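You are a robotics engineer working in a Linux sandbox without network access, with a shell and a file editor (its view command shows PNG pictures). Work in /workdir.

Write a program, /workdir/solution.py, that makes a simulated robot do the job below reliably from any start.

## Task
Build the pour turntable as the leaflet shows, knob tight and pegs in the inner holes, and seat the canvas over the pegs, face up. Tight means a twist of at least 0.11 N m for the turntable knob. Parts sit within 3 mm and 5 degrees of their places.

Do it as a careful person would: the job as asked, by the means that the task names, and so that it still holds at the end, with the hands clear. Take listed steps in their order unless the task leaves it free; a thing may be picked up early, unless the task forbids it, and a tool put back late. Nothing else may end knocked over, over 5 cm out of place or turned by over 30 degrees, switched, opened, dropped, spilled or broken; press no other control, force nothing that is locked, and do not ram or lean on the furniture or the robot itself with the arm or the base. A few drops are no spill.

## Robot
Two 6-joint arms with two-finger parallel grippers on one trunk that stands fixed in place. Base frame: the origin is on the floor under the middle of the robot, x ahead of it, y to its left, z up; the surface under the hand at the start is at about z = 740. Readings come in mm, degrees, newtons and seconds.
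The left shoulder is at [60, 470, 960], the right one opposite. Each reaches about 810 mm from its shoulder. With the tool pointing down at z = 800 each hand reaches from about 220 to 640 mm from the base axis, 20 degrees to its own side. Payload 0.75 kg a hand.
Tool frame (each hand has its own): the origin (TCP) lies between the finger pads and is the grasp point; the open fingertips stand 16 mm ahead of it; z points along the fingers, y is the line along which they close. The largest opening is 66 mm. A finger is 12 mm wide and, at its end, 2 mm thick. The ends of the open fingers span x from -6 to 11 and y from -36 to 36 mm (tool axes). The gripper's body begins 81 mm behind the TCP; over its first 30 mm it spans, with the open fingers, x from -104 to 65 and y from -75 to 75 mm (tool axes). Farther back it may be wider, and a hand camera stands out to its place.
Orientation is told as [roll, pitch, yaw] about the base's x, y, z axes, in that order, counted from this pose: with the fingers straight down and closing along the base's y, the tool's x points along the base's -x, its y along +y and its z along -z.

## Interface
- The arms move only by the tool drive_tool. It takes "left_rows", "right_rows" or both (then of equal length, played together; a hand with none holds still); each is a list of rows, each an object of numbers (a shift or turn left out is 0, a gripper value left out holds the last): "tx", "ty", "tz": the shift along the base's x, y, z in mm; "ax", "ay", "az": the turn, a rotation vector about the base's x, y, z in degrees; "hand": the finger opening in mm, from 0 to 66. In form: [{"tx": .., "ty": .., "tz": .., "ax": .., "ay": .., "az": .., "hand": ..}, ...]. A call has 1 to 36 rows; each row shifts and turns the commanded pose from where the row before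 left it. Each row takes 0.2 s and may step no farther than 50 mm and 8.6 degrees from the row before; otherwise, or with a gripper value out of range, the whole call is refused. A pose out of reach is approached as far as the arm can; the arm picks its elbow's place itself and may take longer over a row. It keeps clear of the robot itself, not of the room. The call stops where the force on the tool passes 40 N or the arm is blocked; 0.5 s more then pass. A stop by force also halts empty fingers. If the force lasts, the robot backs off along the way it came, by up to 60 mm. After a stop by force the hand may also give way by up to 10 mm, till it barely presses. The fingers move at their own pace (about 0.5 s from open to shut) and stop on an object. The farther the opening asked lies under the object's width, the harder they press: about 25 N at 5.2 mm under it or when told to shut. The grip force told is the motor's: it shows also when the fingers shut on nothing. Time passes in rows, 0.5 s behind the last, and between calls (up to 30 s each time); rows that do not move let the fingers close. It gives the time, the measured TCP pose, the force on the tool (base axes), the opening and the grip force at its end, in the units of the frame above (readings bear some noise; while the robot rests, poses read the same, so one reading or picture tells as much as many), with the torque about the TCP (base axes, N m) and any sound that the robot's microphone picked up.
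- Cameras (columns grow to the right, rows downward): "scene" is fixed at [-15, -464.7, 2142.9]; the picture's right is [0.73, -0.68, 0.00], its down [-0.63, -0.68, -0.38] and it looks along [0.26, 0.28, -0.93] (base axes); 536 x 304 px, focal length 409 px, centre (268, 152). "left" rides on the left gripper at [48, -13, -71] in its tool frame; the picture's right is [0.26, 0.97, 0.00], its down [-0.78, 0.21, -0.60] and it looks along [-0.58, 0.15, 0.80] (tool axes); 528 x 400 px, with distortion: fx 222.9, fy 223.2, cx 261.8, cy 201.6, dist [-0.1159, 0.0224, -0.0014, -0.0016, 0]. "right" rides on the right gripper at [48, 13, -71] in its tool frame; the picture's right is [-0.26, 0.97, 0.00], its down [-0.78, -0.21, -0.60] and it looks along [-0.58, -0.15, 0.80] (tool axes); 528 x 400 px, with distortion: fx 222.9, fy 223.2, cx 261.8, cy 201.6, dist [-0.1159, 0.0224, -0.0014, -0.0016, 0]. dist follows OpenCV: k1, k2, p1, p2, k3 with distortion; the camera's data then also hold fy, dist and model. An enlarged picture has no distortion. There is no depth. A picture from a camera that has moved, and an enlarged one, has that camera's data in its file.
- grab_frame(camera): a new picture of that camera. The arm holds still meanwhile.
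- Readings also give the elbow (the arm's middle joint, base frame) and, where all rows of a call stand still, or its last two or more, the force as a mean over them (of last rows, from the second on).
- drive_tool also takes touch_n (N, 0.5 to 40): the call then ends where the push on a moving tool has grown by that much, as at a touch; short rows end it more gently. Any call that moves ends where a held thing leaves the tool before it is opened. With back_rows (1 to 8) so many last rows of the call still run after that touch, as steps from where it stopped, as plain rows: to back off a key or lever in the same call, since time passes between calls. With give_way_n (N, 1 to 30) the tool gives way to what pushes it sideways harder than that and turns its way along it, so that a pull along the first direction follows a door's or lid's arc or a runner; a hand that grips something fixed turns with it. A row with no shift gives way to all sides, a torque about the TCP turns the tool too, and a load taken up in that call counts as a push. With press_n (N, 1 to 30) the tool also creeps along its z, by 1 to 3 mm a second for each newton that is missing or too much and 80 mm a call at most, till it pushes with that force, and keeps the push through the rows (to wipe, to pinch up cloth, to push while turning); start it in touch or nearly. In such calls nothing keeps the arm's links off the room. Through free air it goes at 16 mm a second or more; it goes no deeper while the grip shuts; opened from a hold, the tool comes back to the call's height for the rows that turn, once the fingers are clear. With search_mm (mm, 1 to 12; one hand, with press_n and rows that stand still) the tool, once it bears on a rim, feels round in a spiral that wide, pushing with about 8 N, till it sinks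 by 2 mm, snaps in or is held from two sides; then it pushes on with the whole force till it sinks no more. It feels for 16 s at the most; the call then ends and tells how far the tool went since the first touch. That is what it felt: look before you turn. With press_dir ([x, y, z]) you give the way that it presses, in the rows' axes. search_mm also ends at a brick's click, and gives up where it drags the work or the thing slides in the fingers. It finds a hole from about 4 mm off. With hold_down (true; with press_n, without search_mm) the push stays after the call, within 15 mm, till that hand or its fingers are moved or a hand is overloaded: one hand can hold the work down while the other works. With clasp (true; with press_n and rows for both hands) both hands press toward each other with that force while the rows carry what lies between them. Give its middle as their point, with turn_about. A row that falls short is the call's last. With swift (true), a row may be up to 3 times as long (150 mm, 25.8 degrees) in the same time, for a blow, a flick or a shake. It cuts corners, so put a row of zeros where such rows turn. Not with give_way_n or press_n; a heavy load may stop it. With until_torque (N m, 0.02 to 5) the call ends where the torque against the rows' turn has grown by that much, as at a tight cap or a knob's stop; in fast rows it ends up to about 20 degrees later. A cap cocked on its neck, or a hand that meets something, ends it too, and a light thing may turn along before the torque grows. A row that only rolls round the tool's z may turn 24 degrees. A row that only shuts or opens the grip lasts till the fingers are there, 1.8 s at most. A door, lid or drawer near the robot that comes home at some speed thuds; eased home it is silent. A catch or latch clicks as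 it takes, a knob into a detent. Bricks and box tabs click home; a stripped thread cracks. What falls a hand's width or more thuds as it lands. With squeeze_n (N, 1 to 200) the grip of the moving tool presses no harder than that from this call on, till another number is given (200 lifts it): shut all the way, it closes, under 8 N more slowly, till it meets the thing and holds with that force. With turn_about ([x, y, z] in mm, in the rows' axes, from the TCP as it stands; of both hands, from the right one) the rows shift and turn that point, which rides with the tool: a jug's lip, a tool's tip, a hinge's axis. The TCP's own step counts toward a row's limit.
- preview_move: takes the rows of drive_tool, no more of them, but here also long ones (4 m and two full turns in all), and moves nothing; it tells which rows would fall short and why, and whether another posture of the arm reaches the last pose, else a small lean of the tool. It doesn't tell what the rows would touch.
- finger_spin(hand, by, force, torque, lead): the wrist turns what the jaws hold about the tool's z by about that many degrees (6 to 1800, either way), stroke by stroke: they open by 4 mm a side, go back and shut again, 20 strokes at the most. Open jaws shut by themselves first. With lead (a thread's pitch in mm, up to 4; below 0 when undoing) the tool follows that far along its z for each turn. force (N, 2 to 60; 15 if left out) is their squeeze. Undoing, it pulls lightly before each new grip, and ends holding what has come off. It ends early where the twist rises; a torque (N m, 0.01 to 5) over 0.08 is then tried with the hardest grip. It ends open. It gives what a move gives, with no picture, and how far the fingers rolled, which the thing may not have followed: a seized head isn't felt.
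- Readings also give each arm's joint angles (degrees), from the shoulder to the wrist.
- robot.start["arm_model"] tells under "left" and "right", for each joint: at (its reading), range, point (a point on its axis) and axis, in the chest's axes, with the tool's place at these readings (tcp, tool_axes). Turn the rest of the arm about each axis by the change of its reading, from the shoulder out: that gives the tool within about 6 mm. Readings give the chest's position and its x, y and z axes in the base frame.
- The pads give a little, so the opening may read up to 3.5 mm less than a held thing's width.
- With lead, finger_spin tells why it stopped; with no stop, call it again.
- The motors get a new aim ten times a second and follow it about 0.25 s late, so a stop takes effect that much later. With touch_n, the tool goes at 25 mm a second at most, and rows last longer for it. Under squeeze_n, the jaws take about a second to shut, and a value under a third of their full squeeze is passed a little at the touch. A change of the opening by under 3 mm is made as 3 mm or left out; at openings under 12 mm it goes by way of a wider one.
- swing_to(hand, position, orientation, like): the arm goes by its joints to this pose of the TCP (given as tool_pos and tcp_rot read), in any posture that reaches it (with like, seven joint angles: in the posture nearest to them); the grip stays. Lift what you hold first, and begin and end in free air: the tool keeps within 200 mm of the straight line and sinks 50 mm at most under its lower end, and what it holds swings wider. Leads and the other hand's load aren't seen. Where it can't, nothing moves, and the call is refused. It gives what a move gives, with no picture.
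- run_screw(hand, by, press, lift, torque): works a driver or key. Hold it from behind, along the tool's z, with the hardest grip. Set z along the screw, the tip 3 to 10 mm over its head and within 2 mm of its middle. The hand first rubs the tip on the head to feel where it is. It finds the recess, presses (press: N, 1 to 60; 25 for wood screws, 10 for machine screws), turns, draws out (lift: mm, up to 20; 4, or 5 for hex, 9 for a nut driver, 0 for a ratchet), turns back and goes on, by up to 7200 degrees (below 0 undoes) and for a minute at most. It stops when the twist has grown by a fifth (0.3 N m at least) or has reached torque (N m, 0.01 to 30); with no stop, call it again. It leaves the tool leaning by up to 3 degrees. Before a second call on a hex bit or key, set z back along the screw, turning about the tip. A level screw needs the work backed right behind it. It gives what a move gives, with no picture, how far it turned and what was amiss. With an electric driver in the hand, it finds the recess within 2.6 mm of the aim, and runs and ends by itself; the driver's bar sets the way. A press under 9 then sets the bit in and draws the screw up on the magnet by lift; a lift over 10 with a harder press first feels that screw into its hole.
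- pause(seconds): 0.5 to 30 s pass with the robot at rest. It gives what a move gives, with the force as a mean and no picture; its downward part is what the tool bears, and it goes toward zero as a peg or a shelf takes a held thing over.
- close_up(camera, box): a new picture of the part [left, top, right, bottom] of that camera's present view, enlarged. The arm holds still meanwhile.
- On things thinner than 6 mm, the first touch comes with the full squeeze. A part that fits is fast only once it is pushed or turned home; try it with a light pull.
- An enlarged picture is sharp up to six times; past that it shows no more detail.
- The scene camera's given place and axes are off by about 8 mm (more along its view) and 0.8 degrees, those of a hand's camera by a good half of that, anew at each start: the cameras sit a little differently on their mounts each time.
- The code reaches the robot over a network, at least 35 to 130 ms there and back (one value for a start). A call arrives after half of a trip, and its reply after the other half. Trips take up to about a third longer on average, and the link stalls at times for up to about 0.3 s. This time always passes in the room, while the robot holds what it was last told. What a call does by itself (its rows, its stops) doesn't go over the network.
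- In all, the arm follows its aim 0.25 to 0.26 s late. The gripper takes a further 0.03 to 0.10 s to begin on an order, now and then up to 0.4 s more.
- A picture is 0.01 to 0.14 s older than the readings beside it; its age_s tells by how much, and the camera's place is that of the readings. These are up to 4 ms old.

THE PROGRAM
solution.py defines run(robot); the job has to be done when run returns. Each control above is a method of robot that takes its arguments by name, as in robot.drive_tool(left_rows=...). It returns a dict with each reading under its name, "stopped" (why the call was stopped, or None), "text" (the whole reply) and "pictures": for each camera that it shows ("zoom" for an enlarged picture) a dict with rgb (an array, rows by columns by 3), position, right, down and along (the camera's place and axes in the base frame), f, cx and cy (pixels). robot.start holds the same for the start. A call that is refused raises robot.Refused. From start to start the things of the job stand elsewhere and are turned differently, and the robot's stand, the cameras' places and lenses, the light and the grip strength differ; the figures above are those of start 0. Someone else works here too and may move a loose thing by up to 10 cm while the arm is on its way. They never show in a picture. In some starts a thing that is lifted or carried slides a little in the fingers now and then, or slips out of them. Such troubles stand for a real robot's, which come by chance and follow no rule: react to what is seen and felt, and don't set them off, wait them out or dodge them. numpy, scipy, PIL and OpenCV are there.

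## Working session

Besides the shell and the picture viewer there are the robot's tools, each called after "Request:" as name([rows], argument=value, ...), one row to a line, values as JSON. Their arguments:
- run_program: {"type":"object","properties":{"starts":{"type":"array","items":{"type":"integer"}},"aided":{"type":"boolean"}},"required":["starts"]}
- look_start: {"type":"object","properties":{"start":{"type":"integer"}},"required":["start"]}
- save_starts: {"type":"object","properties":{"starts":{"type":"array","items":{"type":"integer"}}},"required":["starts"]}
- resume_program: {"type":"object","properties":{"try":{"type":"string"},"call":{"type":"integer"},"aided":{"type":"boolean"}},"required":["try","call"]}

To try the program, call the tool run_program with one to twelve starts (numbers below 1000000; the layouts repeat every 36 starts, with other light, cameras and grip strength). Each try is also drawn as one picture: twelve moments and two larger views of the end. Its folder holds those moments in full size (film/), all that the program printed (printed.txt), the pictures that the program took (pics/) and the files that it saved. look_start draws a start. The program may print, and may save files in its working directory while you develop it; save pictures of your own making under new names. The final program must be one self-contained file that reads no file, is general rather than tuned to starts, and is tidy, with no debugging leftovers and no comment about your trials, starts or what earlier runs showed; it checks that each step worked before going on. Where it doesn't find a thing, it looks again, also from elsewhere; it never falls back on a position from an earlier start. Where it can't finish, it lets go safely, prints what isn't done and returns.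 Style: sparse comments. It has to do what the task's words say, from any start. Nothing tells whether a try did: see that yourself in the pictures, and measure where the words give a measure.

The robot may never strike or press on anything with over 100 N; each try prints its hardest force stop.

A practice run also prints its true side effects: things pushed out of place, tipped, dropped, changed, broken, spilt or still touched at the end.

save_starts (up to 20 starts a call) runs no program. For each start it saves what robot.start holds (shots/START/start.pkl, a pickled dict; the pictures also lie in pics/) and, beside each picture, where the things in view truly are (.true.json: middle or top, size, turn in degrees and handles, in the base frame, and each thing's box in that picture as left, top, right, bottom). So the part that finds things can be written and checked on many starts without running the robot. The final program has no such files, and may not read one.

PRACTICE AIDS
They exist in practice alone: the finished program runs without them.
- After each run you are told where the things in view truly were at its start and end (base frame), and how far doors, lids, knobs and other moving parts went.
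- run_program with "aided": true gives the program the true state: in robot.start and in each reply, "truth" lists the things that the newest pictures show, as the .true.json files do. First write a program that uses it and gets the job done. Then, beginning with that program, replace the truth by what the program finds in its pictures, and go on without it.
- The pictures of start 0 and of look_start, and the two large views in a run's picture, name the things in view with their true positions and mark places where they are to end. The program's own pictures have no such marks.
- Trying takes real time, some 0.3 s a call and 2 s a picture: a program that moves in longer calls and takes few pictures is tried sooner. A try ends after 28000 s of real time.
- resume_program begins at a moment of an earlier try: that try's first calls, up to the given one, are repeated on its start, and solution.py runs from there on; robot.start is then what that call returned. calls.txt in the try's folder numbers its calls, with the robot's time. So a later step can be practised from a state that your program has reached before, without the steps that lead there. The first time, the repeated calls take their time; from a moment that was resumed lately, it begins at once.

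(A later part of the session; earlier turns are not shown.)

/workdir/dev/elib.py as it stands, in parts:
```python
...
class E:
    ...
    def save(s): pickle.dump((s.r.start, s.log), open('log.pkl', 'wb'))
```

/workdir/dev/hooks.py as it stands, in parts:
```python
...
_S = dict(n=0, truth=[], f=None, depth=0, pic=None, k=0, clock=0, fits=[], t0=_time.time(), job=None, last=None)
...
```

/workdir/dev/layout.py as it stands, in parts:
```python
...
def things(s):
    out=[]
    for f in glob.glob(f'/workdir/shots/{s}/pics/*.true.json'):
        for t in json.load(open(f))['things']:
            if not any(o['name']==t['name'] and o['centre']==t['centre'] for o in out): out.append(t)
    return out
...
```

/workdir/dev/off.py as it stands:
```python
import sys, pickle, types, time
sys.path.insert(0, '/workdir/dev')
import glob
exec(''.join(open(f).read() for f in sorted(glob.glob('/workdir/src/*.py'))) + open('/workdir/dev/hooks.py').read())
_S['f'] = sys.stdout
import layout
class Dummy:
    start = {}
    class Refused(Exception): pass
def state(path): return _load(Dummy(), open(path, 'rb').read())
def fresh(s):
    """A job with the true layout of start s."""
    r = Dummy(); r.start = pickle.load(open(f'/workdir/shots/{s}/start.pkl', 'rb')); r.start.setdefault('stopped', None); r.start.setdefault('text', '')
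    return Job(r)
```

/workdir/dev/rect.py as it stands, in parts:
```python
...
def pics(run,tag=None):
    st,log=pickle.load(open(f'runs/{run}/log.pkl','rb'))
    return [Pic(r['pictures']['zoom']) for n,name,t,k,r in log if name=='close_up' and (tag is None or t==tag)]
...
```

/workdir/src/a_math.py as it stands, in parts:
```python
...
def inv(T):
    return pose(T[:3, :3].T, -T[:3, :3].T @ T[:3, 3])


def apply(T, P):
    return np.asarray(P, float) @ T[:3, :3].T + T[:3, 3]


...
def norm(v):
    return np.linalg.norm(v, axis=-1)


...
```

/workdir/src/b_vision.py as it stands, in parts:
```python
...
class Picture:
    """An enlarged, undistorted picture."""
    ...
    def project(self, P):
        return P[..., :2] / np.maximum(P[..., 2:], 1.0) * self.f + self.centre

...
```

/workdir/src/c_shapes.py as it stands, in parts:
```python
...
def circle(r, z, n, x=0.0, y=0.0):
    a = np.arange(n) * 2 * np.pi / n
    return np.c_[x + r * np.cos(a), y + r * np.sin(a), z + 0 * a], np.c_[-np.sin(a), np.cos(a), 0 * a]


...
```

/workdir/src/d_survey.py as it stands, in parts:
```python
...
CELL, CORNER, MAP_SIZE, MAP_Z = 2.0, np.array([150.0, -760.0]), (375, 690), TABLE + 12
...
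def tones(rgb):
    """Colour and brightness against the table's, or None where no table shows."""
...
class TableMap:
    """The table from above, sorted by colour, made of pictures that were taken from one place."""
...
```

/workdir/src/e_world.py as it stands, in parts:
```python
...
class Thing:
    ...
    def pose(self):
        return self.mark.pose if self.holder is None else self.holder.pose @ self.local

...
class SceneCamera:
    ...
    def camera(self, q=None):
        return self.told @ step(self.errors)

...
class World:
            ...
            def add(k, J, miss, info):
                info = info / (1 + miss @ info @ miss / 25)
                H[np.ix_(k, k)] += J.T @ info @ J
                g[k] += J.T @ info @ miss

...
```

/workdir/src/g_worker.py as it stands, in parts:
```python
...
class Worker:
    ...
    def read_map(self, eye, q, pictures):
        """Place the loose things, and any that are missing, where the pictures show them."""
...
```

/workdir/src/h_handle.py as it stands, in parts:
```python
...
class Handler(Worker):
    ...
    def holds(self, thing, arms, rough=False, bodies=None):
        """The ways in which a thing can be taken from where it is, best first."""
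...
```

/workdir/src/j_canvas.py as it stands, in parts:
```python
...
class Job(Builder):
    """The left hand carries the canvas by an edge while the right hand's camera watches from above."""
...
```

View /tmp/m.png

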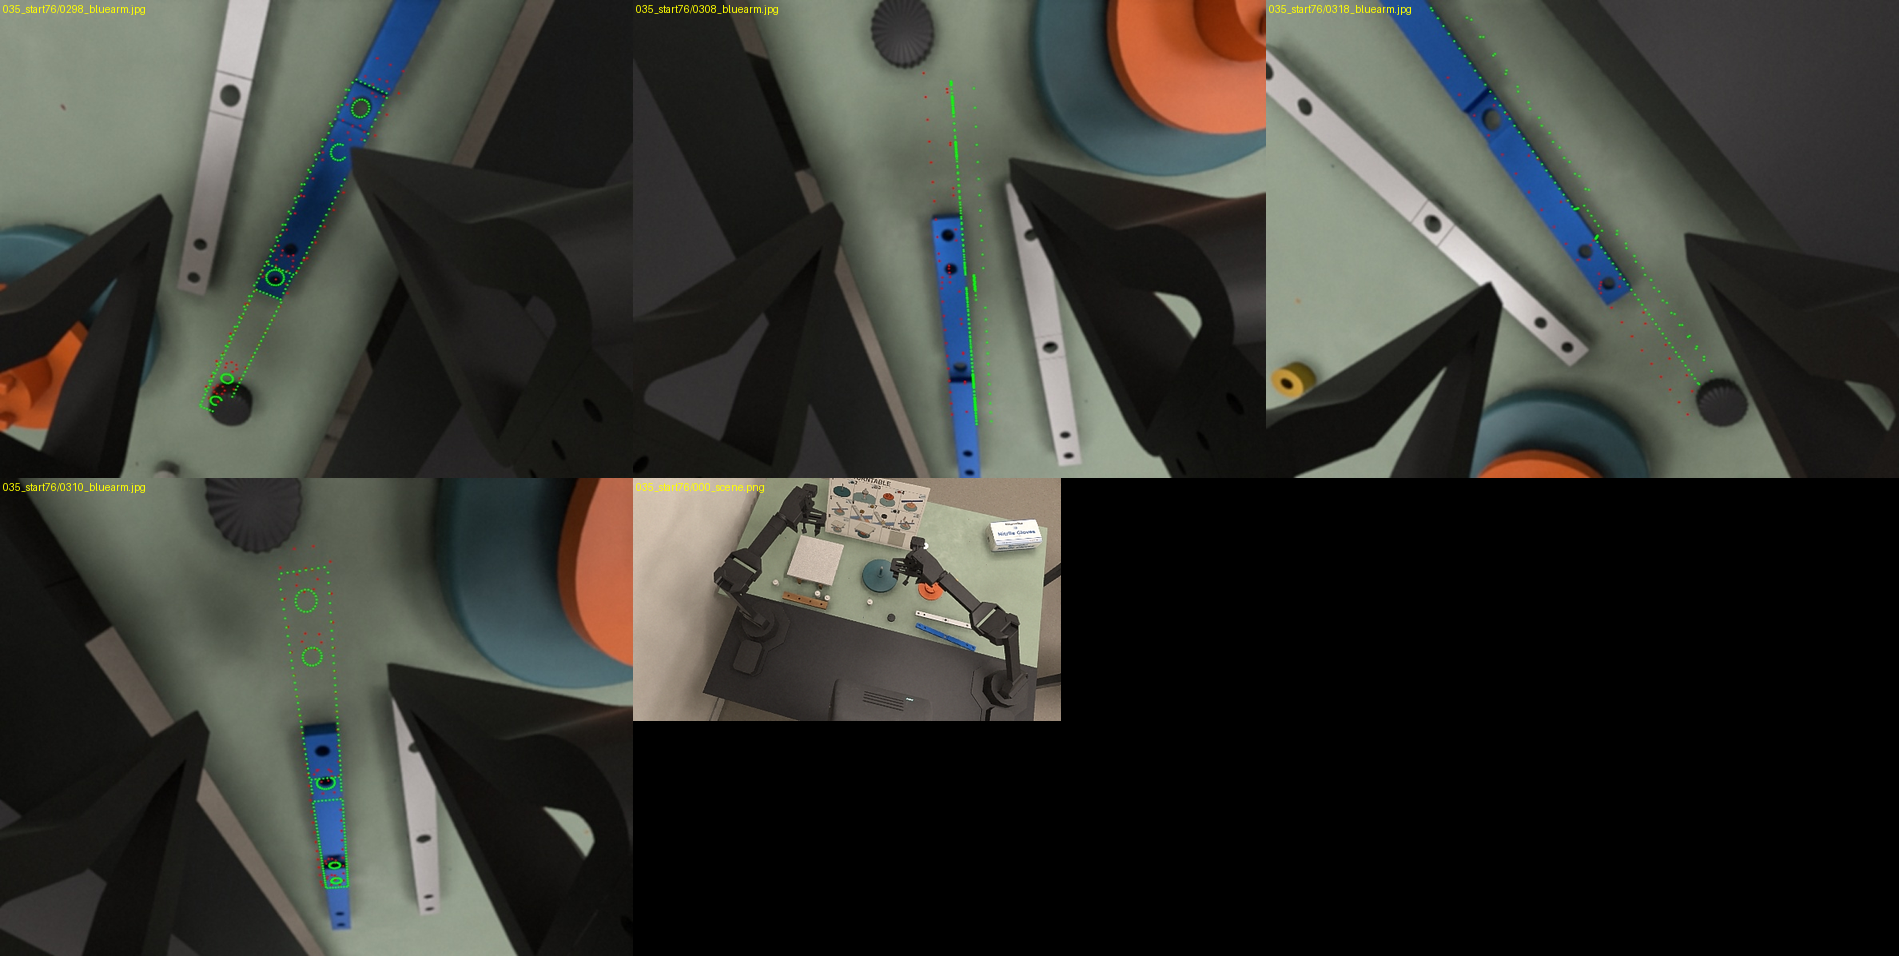

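```bash
cd /workdir && cat dev/layout.py | head -40; cat runs/035_start76/pics/006_zoom.json | head -c 600; echo; head -12 runs/035_start76/calls.txt | cut -c1-120; ls runs | tr '\n' ' '
```

```text
import json, glob, numpy as np, cv2, sys
def things(s):
    out=[]
    for f in glob.glob(f'/workdir/shots/{s}/pics/*.true.json'):
        for t in json.load(open(f))['things']:
            if not any(o['name']==t['name'] and o['centre']==t['centre'] for o in out): out.append(t)
    return out
if __name__=='__main__':
    tiles=[]; k=0.3
    col={'turntable base':(140,120,40),'thrust bearing':(160,160,160),'turntable hub':(30,110,240),'blue turntable arm':(230,80,0),'silver turntable arm':(150,150,150),'brass collar':(0,190,220),'canvas peg':(200,0,200),'class canvas':(100,100,100),'turntable knob':(0,0,0),'turntable leaflet':(0,160,0)}
    for s in range(24):
        im=np.full((220,390,3),255,np.uint8)
        P=lambda x,y:(int((600-y)*k),int((860-x)*k))
        for y in (470,-470): cv2.circle(im,P(60,y),int(590*k),(200,220,255),1)
        line=f'{s}:'
        for t in things(s):
            x,y,z=t['centre']; n=t['name']
            if 'arm' in n or 'class' in n or 'leaf' in n:
                a=np.radians(t['yaw']); u=np.array([np.cos(a),np.sin(a)]); v=np.array([-u[1],u[0]])
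                cv2.polylines(im,[np.array([P(*(np.array([x,y])+i*u*t['size'][0]/2+j*v*t['size'][1]/2)) for i,j in ((1,1),(1,-1),(-1,-1),(-1,1))])],True,col[n],2)
            else: cv2.circle(im,P(x,y),int(t['size'][0]/2*k),(0,0,255) if t['tilt'] else col[n],-1)
            if t['tilt']: line+=f' TILT {n} {t["centre"]} {t["yaw"]} {t["tilt"]}'
            if n=='turntable base': line+=f' base {x,y} R {np.hypot(x-60,y+470):.0f} L {np.hypot(x-60,y-470):.0f}'
            if n=='class canvas': line+=f' canvas {x,y} {t["yaw"]}'
        print(line, 'pegs',sum(t['name']=='canvas peg' for t in things(s)))
        cv2.putText(im,str(s),(3,15),0,.5,(0,0,0)); cv2.rectangle(im,(0,0),(389,219),(0,0,0)); tiles.append(im)
    cv2.imwrite('view/a.png',np.vstack([np.hstack(tiles[i:i+4]) for i in range(0,24,4)]))
{"position": [-194.6, 48.5, 2144.4], "right": [0.2516, -0.9678, 0.0], "down": [-0.9099, -0.2365, -0.3407], "along": [0.3297, 0.0857, -0.9402], "f": 950.5, "cx": 270.4, "cy": 305.5, "age_s": 0.092}
1 4.6 s drive_tool
2 9.3 s drive_tool
3 10.1 s swing_to
4 10.9 s swing_to
5 10.9 s close_up
6 10.9 s close_up
7 11.0 s close_up
8 11.0 s close_up
9 21.2 s drive_tool
10 21.2 s close_up
11 22.4 s drive_tool
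12 22.5 s close_up
002_start1 003_start0 004_start0 006_start0 007_start0 007_start2 008_start0 008_start1 008_start2 008_start3 008_start5 008_start7 009_start0 010_start3 011_start3 012_start3 013_start0 013_start1 013_start10 013_start11 013_start2 013_start3 013_start4 013_start5 013_start6 013_start7 013_start8 013_start9 014_start17 015_start17 016_start17 017_start17 018_start17 019_start17 020_start17 021_start17 022_start1 022_start6 023_start1 023_start6 024_start1 025_start1 025_start9 026_start1 027_start11 027_start6 027_start9 028_start6 029_start11 030_start6 031_start6 032_start0 032_start14 032_start16 032_start2 032_start22 032_start4 033_start12 033_start15 033_start19 033_start21 033_start3 033_start38 033_start40 033_start50 033_start58 033_start7 034_start58 035_start20 035_start36 035_start47 035_start51 035_start57 035_start76 035_start8 035_start86 
```

```bash
cd /workdir && cat > dev/surv.py <<'E'
"""Survey regression over the saved runs."""
import sys, json, os, re
sys.path.insert(0,'/workdir/dev')
exec(open('/workdir/dev/off.py').read())
from PIL import Image
_S['f'] = open('/dev/null','w')
NAME={'turntable base':'base','thrust bearing':'bearing','turntable hub':'hub','blue turntable arm':'blue arm','silver turntable arm':'silver arm','brass collar':'collar','canvas peg':'peg','class canvas':'canvas','turntable knob':'knob','turntable leaflet':'leaflet'}
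def load(p):
    d=json.load(open(p[:-4]+'.json')); d['rgb']=np.array(Image.open(p).convert('RGB')); return d
def survey_of(run):
    s=int(run.split('start')[1]); pics=[]
    for p in sorted(glob.glob(run+'/pics/0[01]?_zoom.png')):
        d=load(p)
        if d['position'][2]>1500: pics.append(Picture(d))
        elif pics: break
    if len(pics)<2: return None
    job=fresh(s%36); job.robot.start['pictures']['scene']=load(run+'/pics/000_scene.png')
    job=Job(job.robot)
    return s,job,pics
if __name__=='__main__':
    done=set()
    for run in sorted(glob.glob('/workdir/runs/0[1-9]*'),reverse=True):
        s=int(run.split('start')[1])
        if s in done or (sys.argv[1:] and str(s) not in sys.argv[1:]): continue
        r=survey_of(run)
        if not r: continue
        done.add(s); s,job,pics=r
        job.read_map(job.scene,None,pics)
        T=[(NAME[t['name']],np.array(t['centre'][:2],float)) for t in layout.things(s%36) if t['name'] in NAME]
        off=[]
        for k,c in T:
            c=c-(96,0) if k=='leaflet' else c
            e=[t.pose[:2,3]-c for t in job.world.things if t.kind==k and t.known]
            off.append((k,min(e,key=norm) if e else None))
        m=np.median([e for k,e in off if e is not None],axis=0)
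        bad=[f'{k}:{"MISSING" if e is None else np.round(e-m)}' for k,e in off if e is None or norm(e-m)>(30 if k=="leaflet" else 14)]
        lf=job.part['leaflet']
        print(os.path.basename(run),len(T),'leaf',np.round(lf.pose[:2,3]) if lf.known else None,'unknown',[t.kind for t in job.world.things if not t.known],*bad)
E
python dev/surv.py
```

```text
035_start86 13 leaf [670.  86.] unknown []
035_start8 12 leaf [654.  -4.] unknown [] silver arm:[-10. -12.] peg:[10. 17.] peg:[ 8. 13.]
035_start76 11 leaf [601. 161.] unknown ['rack'] blue arm:[11. 97.]
035_start57 12 leaf [ 714. -203.] unknown []
035_start51 12 leaf [463. 141.] unknown ['base', 'canvas', 'battens'] base:MISSING canvas:MISSING
035_start47 13 leaf [ 613. -153.] unknown []
035_start36 13 leaf [ 596. -197.] unknown [] peg:[21. -4.] peg:[17. -1.] peg:[17. -1.] knob:[-11.  10.]
035_start20 13 leaf [ 579. -106.] unknown []
033_start7 12 leaf [675.  78.] unknown []
033_start58 12 leaf [700. -89.] unknown []
033_start50 13 leaf [628.  72.] unknown ['collar'] collar:MISSING
033_start40 11 leaf [573. 143.] unknown []
033_start38 12 leaf [ 744. -150.] unknown []
033_start3 12 leaf [736. -54.] unknown []
033_start21 12 leaf [ 710. -223.] unknown ['collar'] collar:MISSING
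033_start19 12 leaf [687.  62.] unknown [] peg:[ 3. 18.] peg:[-44.  -9.]
033_start15 12 leaf [ 791. -127.] unknown []
033_start12 12 leaf [ 806. -244.] unknown ['blue arm', 'collar'] blue arm:MISSING collar:MISSING
032_start4 11 leaf [582. 160.] unknown []
032_start22 12 leaf [652. -47.] unknown []
032_start2 12 leaf [ 746. -145.] unknown []
032_start16 12 leaf [702.  13.] unknown []
032_start14 13 leaf [669.  92.] unknown ['collar'] collar:MISSING
032_start0 13 leaf [ 626. -198.] unknown []
027_start9 12 leaf [ 748. -131.] unknown []
027_start6 12 leaf [ 718. -109.] unknown []
027_start11 13 leaf [ 660. -133.] unknown []
025_start1 12 leaf [641.   6.] unknown []
021_start17 12 leaf [628. -39.] unknown []
013_start5 12 leaf [749. -29.] unknown []
013_start10 12 leaf [ 619. -104.] unknown []
```

```bash
cd /workdir && cat > dev/surv2.py <<'E'
import sys
args=sys.argv[1:]; sys.argv=sys.argv[:1]
__name__='x'
exec(open('/workdir/dev/surv.py').read())
COL={'table':(200,230,200),'teal':(0,120,130),'blue':(0,0,255),'orange':(255,120,0),'brass':(220,200,0),'wood':(150,90,40),'grey':(140,140,140),'dark':(0,0,0),'white':(255,255,255)}
tiles=[]
for run in args:
    s,job,pics=survey_of('/workdir/runs/'+run)
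    t=TableMap(pics,job.scene.camera())
    im=np.full(MAP_SIZE+(3,),(255,0,255),np.uint8)//2
    rgb=np.zeros(MAP_SIZE+(3,),np.uint8)
    C=apply(inv(job.scene.camera()),t.points)
    for p in pics:
        uv=p.project(C); ins=p.holds(uv,1); rgb[ins]=cv2.remap(p.rgb,uv.astype(np.float32),None,1)[ins]
    for k in ('table','grey','teal','blue','orange','brass','wood','dark','white'): im[t.masks[k]>0]=COL[k]
    tiles.append(np.hstack([rgb[::-1,::-1],im[::-1,::-1]])[60:])
Image.fromarray(np.vstack(tiles)).save('/tmp/m.png')
E
python dev/surv2.py 035_start76 033_start12 033_start50 033_start21
```

```text
(no output)
```

View /tmp/m.png

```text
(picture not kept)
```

```bash
cd /workdir && grep -n "LOW\|HIGH\|SPARE\|^HAND" src/a_math.py; python - <<'E'
import pickle
s=pickle.load(open('shots/0/start.pkl','rb'))
print([ (j['range']) for j in s['arm_model']['right']['joints']] if 'joints' in s['arm_model']['right'] else s['arm_model']['right'].keys())
for k in range(24):
    s=pickle.load(open(f'shots/{k}/start.pkl','rb')); print([round(v) for v in s['pictures']['scene']['position']],end=' ')
E
cat > /tmp/tone.py <<'E'
import sys
sys.argv=sys.argv[:1]; __name__='x'
exec(open('/workdir/dev/surv.py').read())
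done=set()
for run in sorted(glob.glob('/workdir/runs/0[1-9]*'),reverse=True):
    s=int(run.split('start')[1])
    if s in done: continue
    r=survey_of(run)
    if not r: continue
    done.add(s); s,job,pics=r
    job.read_map(job.scene,None,pics)
    T={NAME[t['name']]:np.array(t['centre'],float) for t in layout.things(s%36) if t['name'] in NAME}
    ref=[job.part[k].pose[:2,3]-T[k][:2] for k in ('base','hub','knob','bearing') if k in T and job.part[k].known]
    m=np.r_[np.median(ref,axis=0),0]; out=f'{s:3d} '
    for kind,rad,z in (('collar',9,752),('bearing',11,752),('knob',9,754),('base',50,760)):
        if kind not in T: continue
        c=(job.part[kind].pose[:3,3] if job.part[kind].known else T[kind]+m).copy(); c[2]=z
        P=apply(inv(job.scene.camera()),c+circle(rad,0,24)[0])
        for p in pics:
            uv=p.project(P); t=tones(p.rgb)
            if p.holds(uv).all() and t is not None:
                v=np.median(t[uv[:,1].round().astype(int),uv[:,0].round().astype(int)],axis=0); out+=f'{kind} {v[0]:5.2f} {v[1]:5.2f} {v[2]:5.2f} | '; break
    print(out)
E
echo; python /tmp/tone.py
```

```text
99:LOW = np.array([-120, -60, 34, -165, -98, -166]) * DEG
100:HIGH = np.array([120, 64, 160, 165, 120, 166]) * DEG
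101:SPARE = np.array([4, 4, 14, 4, 4, 4]) * DEG
dict_keys(['at', 'range', 'point', 'axis', 'slides', 'tcp', 'tool_axes'])
[-15, -465, 2143] [68, -199, 1839] [94, -8, 2217] [45, -430, 2180] [81, -61, 1861] [53, -198, 1884] [267, 4, 1900] [84, 41, 1831] [96, -54, 1939] [49, 49, 2198] [-152, -64, 2196] [116, -14, 1905] [310, -189, 1957] [72, -74, 2254] [82, 36, 1915] [152, -58, 1900] [221, -349, 1876] [64, -114, 1940] [273, -433, 1901] [112, -168, 1886] [-161, -146, 2129] [204, -86, 1878] [174, 124, 1908] [0, 39, 2233] 
 86 collar  0.11 -0.44  0.40 | bearing  0.10  0.11  0.19 | knob  0.10  0.12 -0.73 | base -0.25  0.17 -0.22 | 
  8 collar  0.32 -0.83  0.21 | bearing  0.10  0.15  0.28 | knob  0.09  0.13 -0.61 | base -0.24  0.20 -0.18 | 
 76 collar  0.20 -0.66  0.38 | bearing  0.04  0.17  0.60 | knob  0.09  0.12 -0.75 | base -0.23  0.20 -0.17 | 
 57 collar  0.14 -0.58  0.37 | bearing  0.10  0.11 -0.02 | knob  0.09  0.12 -0.81 | base -0.26  0.20 -0.20 | 
 51 collar  0.32 -0.85  0.13 | bearing  0.10  0.11 -0.01 | knob  0.09  0.12 -0.81 | base -0.25  0.20 -0.16 | 
 47 collar  0.31 -0.80  0.20 | bearing  0.10  0.13  0.19 | knob  0.10  0.14 -0.66 | base -0.26  0.20 -0.19 | 
 36 collar  0.33 -0.82 -0.10 | bearing  0.09  0.12  0.25 | knob  0.08  0.13 -0.79 | base -0.23  0.19 -0.06 | 
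 20 collar  0.32 -0.85  0.08 | bearing  0.09  0.13  0.16 | knob  0.09  0.13 -0.66 | base -0.26  0.19 -0.13 | 
  7 collar  0.33 -0.81 -0.00 | bearing  0.09  0.11  0.27 | knob  0.10  0.14 -0.62 | base -0.28  0.20 -0.20 | 
 58 collar  0.31 -0.81  0.03 | bearing  0.02  0.16  0.24 | knob  0.09  0.12 -0.77 | base -0.24  0.18 -0.17 | 
 50 collar  0.04 -0.23  0.41 | bearing  0.09  0.11  0.17 | knob  0.09  0.13 -0.71 | base -0.25  0.18 -0.21 | 
 40 collar  0.26 -0.73  0.33 | bearing  0.04  0.18  0.60 | knob  0.10  0.12 -0.72 | base -0.24  0.18 -0.24 | 
 38 collar  0.32 -0.80 -0.12 | bearing  0.09  0.11  0.13 | knob  0.10  0.12 -0.80 | base -0.22  0.17 -0.15 | 
  3 collar  0.28 -0.76  0.29 | bearing  0.07  0.12  0.37 | knob  0.09  0.12 -0.83 | base -0.28  0.19 -0.21 | 
 21 collar  0.08 -0.16 -0.17 | bearing  0.09  0.11 -0.04 | knob  0.09  0.12 -0.76 | base -0.24  0.18 -0.15 | 
 19 collar  0.31 -0.85  0.05 | bearing  0.08  0.12  0.13 | knob  0.09  0.11 -0.68 | base -0.28  0.17 -0.32 | 
 15 collar  0.32 -0.85  0.09 | bearing  0.10  0.11 -0.02 | knob  0.10  0.12 -0.73 | base -0.25  0.20 -0.23 | 
 12 collar  0.06 -0.09  0.18 | bearing  0.08  0.14  0.23 | knob  0.09  0.11 -0.71 | base -0.23  0.16 -0.29 | 
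  4 collar  0.31 -0.85  0.28 | bearing  0.05  0.14  0.43 | knob  0.10  0.12 -0.76 | base -0.26  0.17 -0.33 | 
 22 collar  0.33 -0.79 -0.18 | bearing  0.10  0.11  0.12 | knob  0.08  0.12 -0.86 | base -0.22  0.17 -0.14 | 
  2 collar  0.30 -0.79  0.19 | bearing  0.09  0.11  0.21 | knob  0.09  0.14 -0.62 | base -0.23  0.19 -0.16 | 
 16 collar  0.29 -0.78  0.20 | bearing  0.06  0.17  0.15 | knob  0.09  0.11 -0.84 | base -0.31  0.19 -0.21 | 
 14 collar  0.07 -0.27  0.39 | bearing  0.09  0.11  0.16 | knob  0.09  0.14 -0.70 | base -0.26  0.17 -0.21 | 
  0 collar  0.32 -0.87  0.14 | bearing  0.09  0.12  0.40 | knob  0.09  0.12 -0.81 | base -0.27  0.19 -0.17 | 
  9 collar  0.33 -0.84  0.06 | bearing  0.10  0.14  0.37 | knob  0.09  0.13 -0.83 | base -0.24  0.20 -0.18 | 
  6 collar  0.31 -0.84  0.13 | bearing  0.10  0.11 -0.04 | knob  0.09  0.14 -0.66 | base -0.23  0.19 -0.15 | 
 11 collar  0.32 -0.81 -0.00 | bearing  0.04  0.13  0.31 | knob  0.08  0.14 -0.59 | base -0.26  0.17 -0.15 | 
  1 collar  0.30 -0.80  0.32 | bearing  0.09  0.11  0.23 | knob  0.10  0.12 -0.68 | base -0.29  0.18 -0.32 | 
 17 collar  0.30 -0.80  0.19 | bearing  0.09  0.11  0.07 | knob  0.09  0.11 -0.74 | base -0.23  0.18 -0.19 | 
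  5 collar  0.32 -0.86  0.39 | bearing  0.09  0.11  0.17 | knob  0.09  0.13 -0.79 | base -0.28  0.20 -0.15 | 
 10 collar  0.31 -0.81  0.19 | bearing  0.09  0.11  0.10 | knob  0.09  0.12 -0.74 | base -0.27  0.19 -0.21 | 
```

```bash
cd /workdir && grep -v "glide\|  swing" runs/035_start8/log.txt | awk '$1<=160' | cut -c1-200 | grep -v "learn" | head -70
```

```text
   0 attempt prepare t=0 real=0
   8  read_map base[511, -14] bear[410, -168] hub[315, -329] blue[210, -389] silv[471, -519] coll[329, -68] knob[266, -176] canv[426, 265] rack[242, 274] leaf[654, -4] peg[369, 122] peg[242, 247] peg[
   8  calibrate right
  10   see r base share 0.90 n 176 d 278 off 26.7 err [ -4.1  15.  -15.9] tilt 1.9/0
  12   see_fingers share 0.97 n 80 d 99 off 7.5 cam [  0.1  -0.3  -0.1  -2.1  -1.4 -12.1]
  14   see r base share 0.90 n 173 d 253 off 10.3 err [ 8.5 -0.7  3.5] tilt 1.5/0
  16   see_fingers share 0.97 n 80 d 101 off 2.1 cam [  0.   -0.4   0.1  -1.9  -1.3 -12.9]
  18   see r base share 0.92 n 182 d 272 off 5.2 err [-3.8 -2.1 -1.9] tilt 0.7/0
  20   see r base share 0.88 n 176 d 233 off 1.4 err [ 2.8 -2.3  0.7] tilt 0.7/0
  22   see r base share 0.88 n 184 d 272 off 1.5 err [ 2.1 -1.  -1.1] tilt 0.2/0
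  22  calibrate right dq [-0.4 -0.6  0.   0.1  0.5  3.3] sag [0.0, -0.02, 0.25, 1.3, 0.32, -0.0]
  22  calibrate left
  25   see l canvas share 0.93 n 187 d 296 off 10.8 err [3.  5.6 9.6] yaw 4.3 tilt 1.4/0
  27   see_fingers share 0.97 n 80 d 80 off 8.1 cam [ 0.2  0.1 -0.   6.4 -4.4  7.2]
  29   see l canvas share 0.95 n 189 d 280 off 13.1 err [14.   0.  -0.8] yaw 5.4 tilt 0.6/0
  31   see_fingers share 0.98 n 80 d 80 off 0.8 cam [-0.1 -0.2  0.2  6.9 -4.7  7. ]
  33   see l base share 0.91 n 187 d 276 off 9.3 err [ 8.6  4.1 -0.6] tilt 0.2/0
  35   see l canvas share 0.98 n 195 d 280 off 1.5 err [ 0.4 -1.6  1.1] yaw 0.2 tilt 0.5/0
  37   see l base share 0.93 n 192 d 258 off 0.8 err [ 0.5 -1.2  0.6] tilt 0.2/0
  37  calibrate left dq [ 0.4 -0.4  0.3 -1.3 -0.3  5. ] sag [0.0, 0.03, -0.03, -0.28, -0.24, -0.0]
  42  read_map base[507, -12] bear[408, -168] hub[315, -327] blue[210, -389] silv[471, -515] coll[327, -70] knob[266, -176] canv[415, 259] rack[236, 266] leaf[649, -1] peg[365, 120] peg[237, 243] peg[
  42 attempt place_base t=83 real=84
  42  base_spot [507.1 -12.3] -> [360. -34.] ['collar']
  42  move_aside collar
  42   inspect collar
  44    see r collar share 0.95 n 133 d 174 off 2.9 err [-0.   0.2 -0.9] tilt 0.2/0
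  44   plan collar right cost 0.4 lean 0 open 44 q [56. 44. 84. -0. 52.  8.] -> [ 340. -218.  740.] q [ 42.  29. 113.  -0.  37.  -7.]
  46   see r collar share 0.96 n 131 d 143 off 0.8 err [-0.1 -0.2 -0.5] tilt 0.3/0
  57   creep -> 2.5 n 9 entry: lat 1.8 1.7 1.4 ang 0.4 F0 2.3 after: maxlat 1.4 maxFxy 2.7 maxF 0.0 end F 1.9 2.3 6.3
  58   TROUBLE the hand did not get down to the collar
  58  base_spot [506.9 -12.6] -> [360. -34.] ['collar']
  58  move_aside collar
  58   inspect collar
  62    see r collar share 0.92 n 133 d 171 off 1.1 err [-0.2 -0.3 -1.1] tilt 0.1/0
  62   plan collar right cost 0.4 lean 0 open 44 q [ 57.  44.  84.  -0.  52. -22.] -> [ 340. -218.  740.] q [ 42.  30. 113.  -0.  37.  -7.]
  64   see r collar share 0.95 n 132 d 144 off 1.1 err [-0.8  0.6 -0.3] tilt 0.2/0
  75   creep -> 2.6 n 9 entry: lat 0.5 0.6 0.6 ang 0.4 F0 2.7 after: maxlat 0.6 maxFxy 7.8 maxF 0.0 end F 1.9 5.0 8.3
  76   TROUBLE the hand did not get down to the collar
  76  base_spot [506.8 -12.6] -> [360. -34.] ['collar']
  76  move_aside collar
  76   inspect collar
  80    see r collar share 0.93 n 133 d 170 off 1.2 err [-0.1 -0.  -0.7] tilt 0.2/0
  80   plan collar right cost 0.4 lean 0 open 44 q [56. 43. 84. -0. 52. 38.] -> [ 340. -218.  740.] q [ 42.  29. 113.  -0.  37.  -6.]
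  82   see r collar share 0.94 n 131 d 143 off 1.5 err [ 0.1 -1.1 -0.2] tilt 0.3/0
  93   creep -> 2.7 n 9 entry: lat 0.9 0.8 0.8 ang 0.1 F0 2.2 after: maxlat 0.8 maxFxy 3.6 maxF 0.0 end F 0.8 2.8 10.0
  94   TROUBLE the hand did not get down to the collar
  94  base_spot [506.9 -12.5] -> [360. -26.] ['collar']
  94  move_aside collar
  94   inspect collar
  98    see r collar share 0.93 n 133 d 170 off 0.8 err [ 0.3 -0.8 -0.6] tilt 0.3/0
  98   plan collar right cost 0.4 lean 0 open 44 q [ 57.  43.  84.   0.  52. -52.] -> [ 340. -218.  740.] q [ 42.  29. 113.  -0.  37.  -6.]
 100   see r collar share 0.96 n 131 d 144 off 2.3 err [-1.3  0.7 -0.3] tilt 0.2/0
 112   creep -> 2.7 n 10 entry: lat 1.8 1.1 1.2 ang 0.4 F0 2.9 after: maxlat 1.2 maxFxy 5.2 maxF 0.0 end F 3.2 4.6 8.1
 113   TROUBLE the hand did not get down to the collar
 113  base_spot [506.7 -12.7] -> [360. -34.] ['collar']
 113  move_aside collar
 113   inspect collar
 117    see r collar share 0.93 n 133 d 171 off 0.9 err [-0.9  0.5 -0.7] tilt 0.1/0
 117   plan collar right cost 0.4 lean 0 open 44 q [56. 43. 85. -0. 52. 68.] -> [ 340. -218.  740.] q [ 42.  30. 113.  -0.  37.  -6.]
 119   see r collar share 0.95 n 132 d 142 off 2.9 err [-0.7 -2.7  0.1] tilt 0.3/0
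 130   creep -> 2.6 n 9 entry: lat 0.9 1.5 1.6 ang 0.6 F0 2.6 after: maxlat 1.6 maxFxy 2.4 maxF 0.0 end F 3.3 2.3 13.8
 131   TROUBLE the hand did not get down to the collar
 131  base_spot [506.4 -12.9] -> [360. -34.] ['collar']
 131  move_aside collar
 131   inspect collar
 135    see r collar share 0.90 n 133 d 169 off 0.3 err [-0.5 -2.9 -0.1] tilt 0.3/0
 135   plan collar right cost 0.4 lean 0 open 44 q [ 57.  43.  85.   0.  51. -82.] -> [ 340. -218.  740.] q [ 42.  29. 113.   0.  37.  -6.]
 137   see r collar share 0.96 n 132 d 145 off 3.5 err [-2.7  0.1 -0.2] tilt 0.3/0
 147   creep -> 2.5 n 8 entry: lat 1.4 1.2 0.9 ang 0.4 F0 2.1 after: maxlat 0.9 maxFxy 3.4 maxF 0.0 end F 1.9 2.4 6.2
 148   take width 24.8
```

```bash
cd /workdir && sed -n 130,400p src/i_job.py
```

```text
            if hold is None:
                break
            self.take(base, hold)
            arm = hold.arm
            arm.straight(shift(*(hold.goal[:2, 3] - base.pose[:2, 3])) @ arm.tool(arm.want), 6)
            base.rest(self.resting(base, base.pose))
            self.release(arm, hold.opening, stand_off(base))
        raise Trouble('the base could not be brought within reach')

    def lay_ready(self):
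        """Fetch the knob into the right hand's reach while the cross of arms is not yet in the way."""
        knob = self.part['knob']
        if knob.known and self.plan(knob, self.seats('knob'), [self.right], 35) is None:
            with contextlib.suppress(Trouble):
                self.move_aside(knob, [self.right])

    def turn_table(self, angle):
        """Turn the cross of arms by the end of one of them."""
        centre, best = self.part['base'].pose[:3, 3], (np.inf,)
        turned = lambda a: shift(*centre) @ spin(z=a) @ shift(*-centre)
        bars = [bar for bar in (self.part['blue arm'], self.part['silver arm']) if self.is_on(bar)]
        riders = [thing for thing in self.world.things if thing in bars or thing.holder in bars]
        bodies, pegs = self.world.bodies(riders), self.world.bodies(set(self.world.things) - set(riders) | set(bars))
        for bar, end, x, lean, arm in itertools.product(bars, (0, np.pi), (122, 58), (0, 15, 30), self.arms):
            for flip in (0, np.pi):
                R = facing(yaw_of(bar.pose) + end + flip, lean * np.cos(flip) * DEG)
                T = pinch(R, apply(bar.pose @ spin(z=end), (x, 0, 7)), bar.pose[2, 3])
                cost = max(self.effort(arm, turned(angle * t) @ T, bodies, 44, 50, 0) for t in (0, 0.33, 0.67, 1))
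                roll = arm.joints(turned(angle) @ T)[5] - arm.joints(T)[5]
                if cost < best[0] and abs(roll) < np.pi and self.room(arm, T, pegs, 9, 20) > 4:
                    best = (cost, arm, T)
        if best[0] > 50:
            raise Trouble('the turntable cannot be turned')
        _, arm, T = best
        self.go(arm, T @ shift(z=-55), width=44)
        arm.straight(T @ shift(z=-30), 5)
        if arm.creep(T, PINCH, T[:3, 2], pace=3) < 3 and arm.fingers(14) > 16.5:
            start = arm.tool(arm.want)
            arm.play([arm.joints(turned(a) @ start) for a in np.linspace(0, angle, int(abs(angle) / (2.5 * DEG)) + 2)[1:]])
            self.part['hub'].local = self.part['hub'].local @ spin(z=wrap(yaw_of(arm.pose) - yaw_of(T)))
        self.release(arm, 44, 55)
        self.find_turntable(arm)

    @staticmethod
    def is_on(thing):
        return isinstance(thing.holder, Thing)

    def best_turn(self, plan, angles):
        """The Hold that a plan gives, and the turn of the cross that it needs first."""
        hub, best = self.part['hub'], (np.inf, None, 0)
        start = hub.local
        for angle in angles if self.is_on(self.part['blue arm']) else (0,):
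            extra = (angle != 0) * 3 + abs(angle) / 90
            if extra + 3 < best[0]:
                hub.local = start if angle == 0 else start @ spin(z=angle * DEG)
                hold = plan()
                if hold and hold.cost + extra < best[0]:
                    best = (hold.cost + extra, hold, angle * DEG)
        hub.local = start
        return best[1:]

    def fetch(self, thing, goals, arms, rise):
        """Pick a thing up so that it can be put at one of the goals; make room or shift it if there is no such hold."""
        angles = (0, 30, -30, 60, -60, 90, -90) + (135, -135, 180) * (thing.kind == 'peg')
        for _ in range(7):
            if not thing.checked:
                self.inspect(thing)
            hold, angle = self.best_turn(lambda: self.plan(thing, goals(), arms, rise), angles)
            if hold and not angle:
                self.pick(thing, hold)
                return hold
            if hold is None:
                hold, angle = self.best_turn(lambda: self.aside_plan(thing, arms), (0, 25, -25, 45))
            if angle:
                self.turn_table(np.clip(angle, -np.pi / 2, np.pi / 2))
            else:
                self.move_aside(thing, arms)
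        raise Trouble(f'there is no way to bring the {thing.kind} to its place')

    def fit_on(self, hold, support, entry, focus=None, enough=3.0):
        """Line the held thing up with a part of the turntable and lower it to its goal, which is returned."""
        arm, thing, relative = hold.arm, hold.arm.held, inv(support.pose) @ hold.goal
        over = lambda goal: shift(z=entry + 25) @ goal @ inv(thing.local)
        sigma = spread(0.3, 0.1, 1.5, 0.5) if support.kind == 'base' else spread(1, 4, 1.5, 0.5)
        for _ in range(4):
            found = self.look_near(arm, over(support.pose @ relative), support, sigma, focus)
            if found is None:
                self.find_turntable(arm)
                continue
            goal = found @ relative
            self.go(arm, over(goal))
            self.see_held(arm)
            height = self.sink(arm, goal, entry, 5, enough)
            seating = thing.kind == 'peg' and height < enough
            for force in (14, 21) if seating else ():
                arm.press(thing.local[:3, 3], force)
                self.check_grip(arm)
                height = thing.pose[2, 3] - goal[2, 3]
                if height < 0.5:
                    break
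            arm.ease()
            if seating:
                self.see_held(arm)
                height = max(height, thing.pose[2, 3] - goal[2, 3] - 1.5) + 10 * (tilt_of(thing.pose) > 9 * DEG)
            if height < 3:
                return goal
            arm.straight(over(shift(*(thing.pose - goal)[:2, 3]) @ goal), 5)
            self.see_held(arm)
        raise Trouble(f'the {thing.kind} does not go into its place')

    def fell_at(self, thing, place):
        return thing.mark is not None and norm(thing.pose[:2, 3] - place[:2]) < 12

    def confirm(self, arm, thing):
        """See a part that should now be on the turntable, from elsewhere too if need be."""
        tried = []
        for again in (False, True, True):
            if again and self.go_view(arm, thing, 190, unlike=tried):
                tried.append(arm.want)
            if sight := self.see(arm, thing, spread(1.5, 0.1 if thing.kind in ROUND else 2, 2.5, 2.5)):
                return sight
        thing.forget()
        raise Trouble(f'the {thing.kind} is not on the turntable')

    def stack(self, kind):
        thing, base, arm, (seat, support) = self.part[kind], self.part['base'], self.right, STACK[kind]
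        holder = self.part['hub'] if 'arm' in kind else base
        if not base.checked:
            self.find_turntable(arm)
        if self.fell_at(thing, base.pose[:3, 3]):
            goal = thing.pose
            self.go_view(arm, thing, 220)
        else:
            hold = self.fetch(thing, lambda: self.seats(kind), self.arms, TIP_TOP - seat + 25)
            arm, goal = hold.arm, self.fit_on(hold, self.part[support], TIP_TOP - seat)
        thing.fix(holder, inv(holder.pose) @ shift(*base.pose[:2, 3], TABLE + seat) @ spin(z=yaw_of(goal)))
        thing.checked = True
        if arm.held:
            self.release(arm, arm.opening, TIP_TOP - seat + 20)
        seen = self.confirm(arm, thing).pose
        if seen[2, 3] - TABLE - seat > 4 or tilt_of(seen) > 5 * DEG:
            thing.local = inv(holder.pose) @ seen
            raise Trouble(f'the {kind} has not gone all the way down')

    def start_knob(self):
        """Set the knob on the spindle and give it most of a turn."""
        knob, base, arm = self.part['knob'], self.part['base'], self.right
        hold = self.fetch(knob, lambda: self.seats('knob'), [arm], 35)
        goal = min((T for _, T in self.seats('knob')), key=lambda T: abs(arm.joints(T @ inv(knob.local))[5] + 135 * DEG))
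        goal = self.fit_on(hold._replace(goal=goal), base, 0)
        start = arm.tool(arm.want) @ knob.local
        arm.play([arm.joints(shift(z=-a / 360) @ start @ spin(z=-a * DEG) @ inv(knob.local)) for a in range(8, 273, 8)], level=True)
        knob.fix(base, shift(z=goal[2, 3] - TABLE))
        arm.held = None
        arm.fingers(46)

    def twist(self, arm):
        """Turn the gripped knob through one stroke, in small steps once it resists. True if it is tight."""
        while not arm.roll(STROKE, until_torque=0.12):
            if 'torque' not in arm.stopped:
                raise Trouble(f'the hand was stopped at the knob: {arm.stopped}')
            slack = 0
            while slack < 8 and arm.want[5] < HIGH[5]:
                arm.roll(arm.want[5] + 1.5 * DEG)
                if arm.torque[2] > TIGHT:
                    return True
                slack += arm.torque[2] < 0.14
            if arm.want[5] > STROKE - 10 * DEG:
                break
        return False

    def tighten(self):
        knob, base, arm = self.part['knob'], self.part['base'], self.right
        if self.fell_at(knob, base.pose[:3, 3]):
            knob.fix(base, shift(z=STACK['knob'][0]))
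        if not self.is_on(knob):
            self.start_knob()
        over = lambda: pose(facing(yaw_of(arm.pose) + np.pi), knob.pose[:3, 3] + 14 * UP)
        if norm(arm.pose[:3, 3] - over()[:3, 3]) > 20:
            self.go(arm, q=np.r_[arm.joints(shift(z=40) @ over())[:5], -STROKE], width=46)
        for _ in range(12):
            arm.roll(-STROKE)
            sight = self.see(arm, knob, spread(0.7, 0.1, 1.5, 1.5))
            if sight is None or tilt_of(sight.pose) > 4 * DEG:
                self.release(arm, 50, 50)
                knob.forget()
                raise Trouble('the knob has not taken the thread')
            self.follow(base, sight.pose)
            knob.local = shift(z=sight.pose[2, 3] - TABLE)
            arm.creep(over(), PINCH * UP)
            arm.settle(over(), PINCH * UP)
            tight = 29 < arm.fingers(0) < 36 and self.twist(arm)
            arm.fingers(46)
            if tight:
                self.release(arm, 46, 50)
                if knob.local[2, 3] > 97:
                    raise Trouble('the knob jams before it is down on the collar')
                return self.find_turntable(arm)
        raise Trouble('the knob does not get tight')

    def free_holes(self):
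        holes = [(self.part[kind], x) for kind in ('blue arm', 'silver arm') for x in (-INNER_HOLE, INNER_HOLE)]
        return [(bar, x) for bar, x in holes if not any(peg.holder is bar and peg.local[0, 3] * x > 0 for peg in self.pegs)]

    def set_peg(self, peg):
        place = lambda hole: apply(hole[0].pose, (hole[1], 0, 0))
        hole = next((hole for hole in self.free_holes() if self.fell_at(peg, place(hole))), None)
        if hole:
            arm = min(self.arms, key=lambda arm: norm(place(hole) - arm.shoulder))
            self.go_view(arm, peg, 200)
        else:
            goals = lambda: [(0, bar.pose @ shift(x, 0, 12 - STEM) @ spin(z=yaw * DEG))
                             for bar, x in self.free_holes() for yaw in range(0, 360, 20)]
            hold = self.fetch(peg, goals, self.arms, 35)
            arm, hole = hold.arm, min(self.free_holes(), key=lambda hole: norm(place(hole) - hold.goal[:3, 3]))
            self.fit_on(hold, hole[0], STEM, around_hole(hole[1]), 6)
        peg.fix(hole[0], shift(hole[1], 0, 12 - STEM))
        if arm.held:
            self.release(arm, arm.opening, 50)
        self.press_home(arm, peg)

    def press_home(self, arm, peg):
        """Measure a peg against the arm that it is in, and press it again while it stands proud or askew."""
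        bar, local = peg.holder, peg.local
        for force in (20, 28, None):
            sight = self.confirm(arm, peg)
            below = self.see(arm, bar, spread(1, 3, 1.5, 0.6), focus=around_hole(local[0, 3]))
            if below:
                self.follow(bar, below.pose)
            off, info = gap((below or bar).pose @ local, sight.pose)[3:], sight.info[3:, 3:]
            proud = info[2] @ off / info[2, 2] if below else off[2] - 2
            _log('PROUD', round(proud, 1), off, round(tilt_of(sight.pose) / DEG, 1))  # DEV
            if proud < 2.2 and tilt_of(sight.pose) < 4 * DEG:
                return
            holds = self.holds(peg, self.arms)
            if force is None or not holds:
                raise Trouble('a peg does not go home')
            arm = holds[0].arm
            self.take(peg, holds[0])
            arm.press(peg.local[:3, 3], force)
            arm.ease()
            peg.fix(bar, local)
            self.release(arm, arm.opening, 50)

    def set_pegs(self):
        """Set the pegs one by one; one that gives trouble waits until the others are in."""
        for peg in [peg for peg in self.pegs if self.is_on(peg) and peg.doubtful]:
            arm = min(self.arms, key=lambda arm: norm(peg.middle - arm.shoulder))
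            self.go_view(arm, peg, 190)
            self.press_home(arm, peg)
            peg.doubtful = False
        while loose := [peg for peg in self.pegs if not self.is_on(peg)]:
            peg = min(loose, key=lambda peg: (peg.doubtful, not peg.known, peg.known and -peg.pose[1, 3]))
            peg.doubtful = True
            self.set_peg(peg)
            peg.doubtful = False
```

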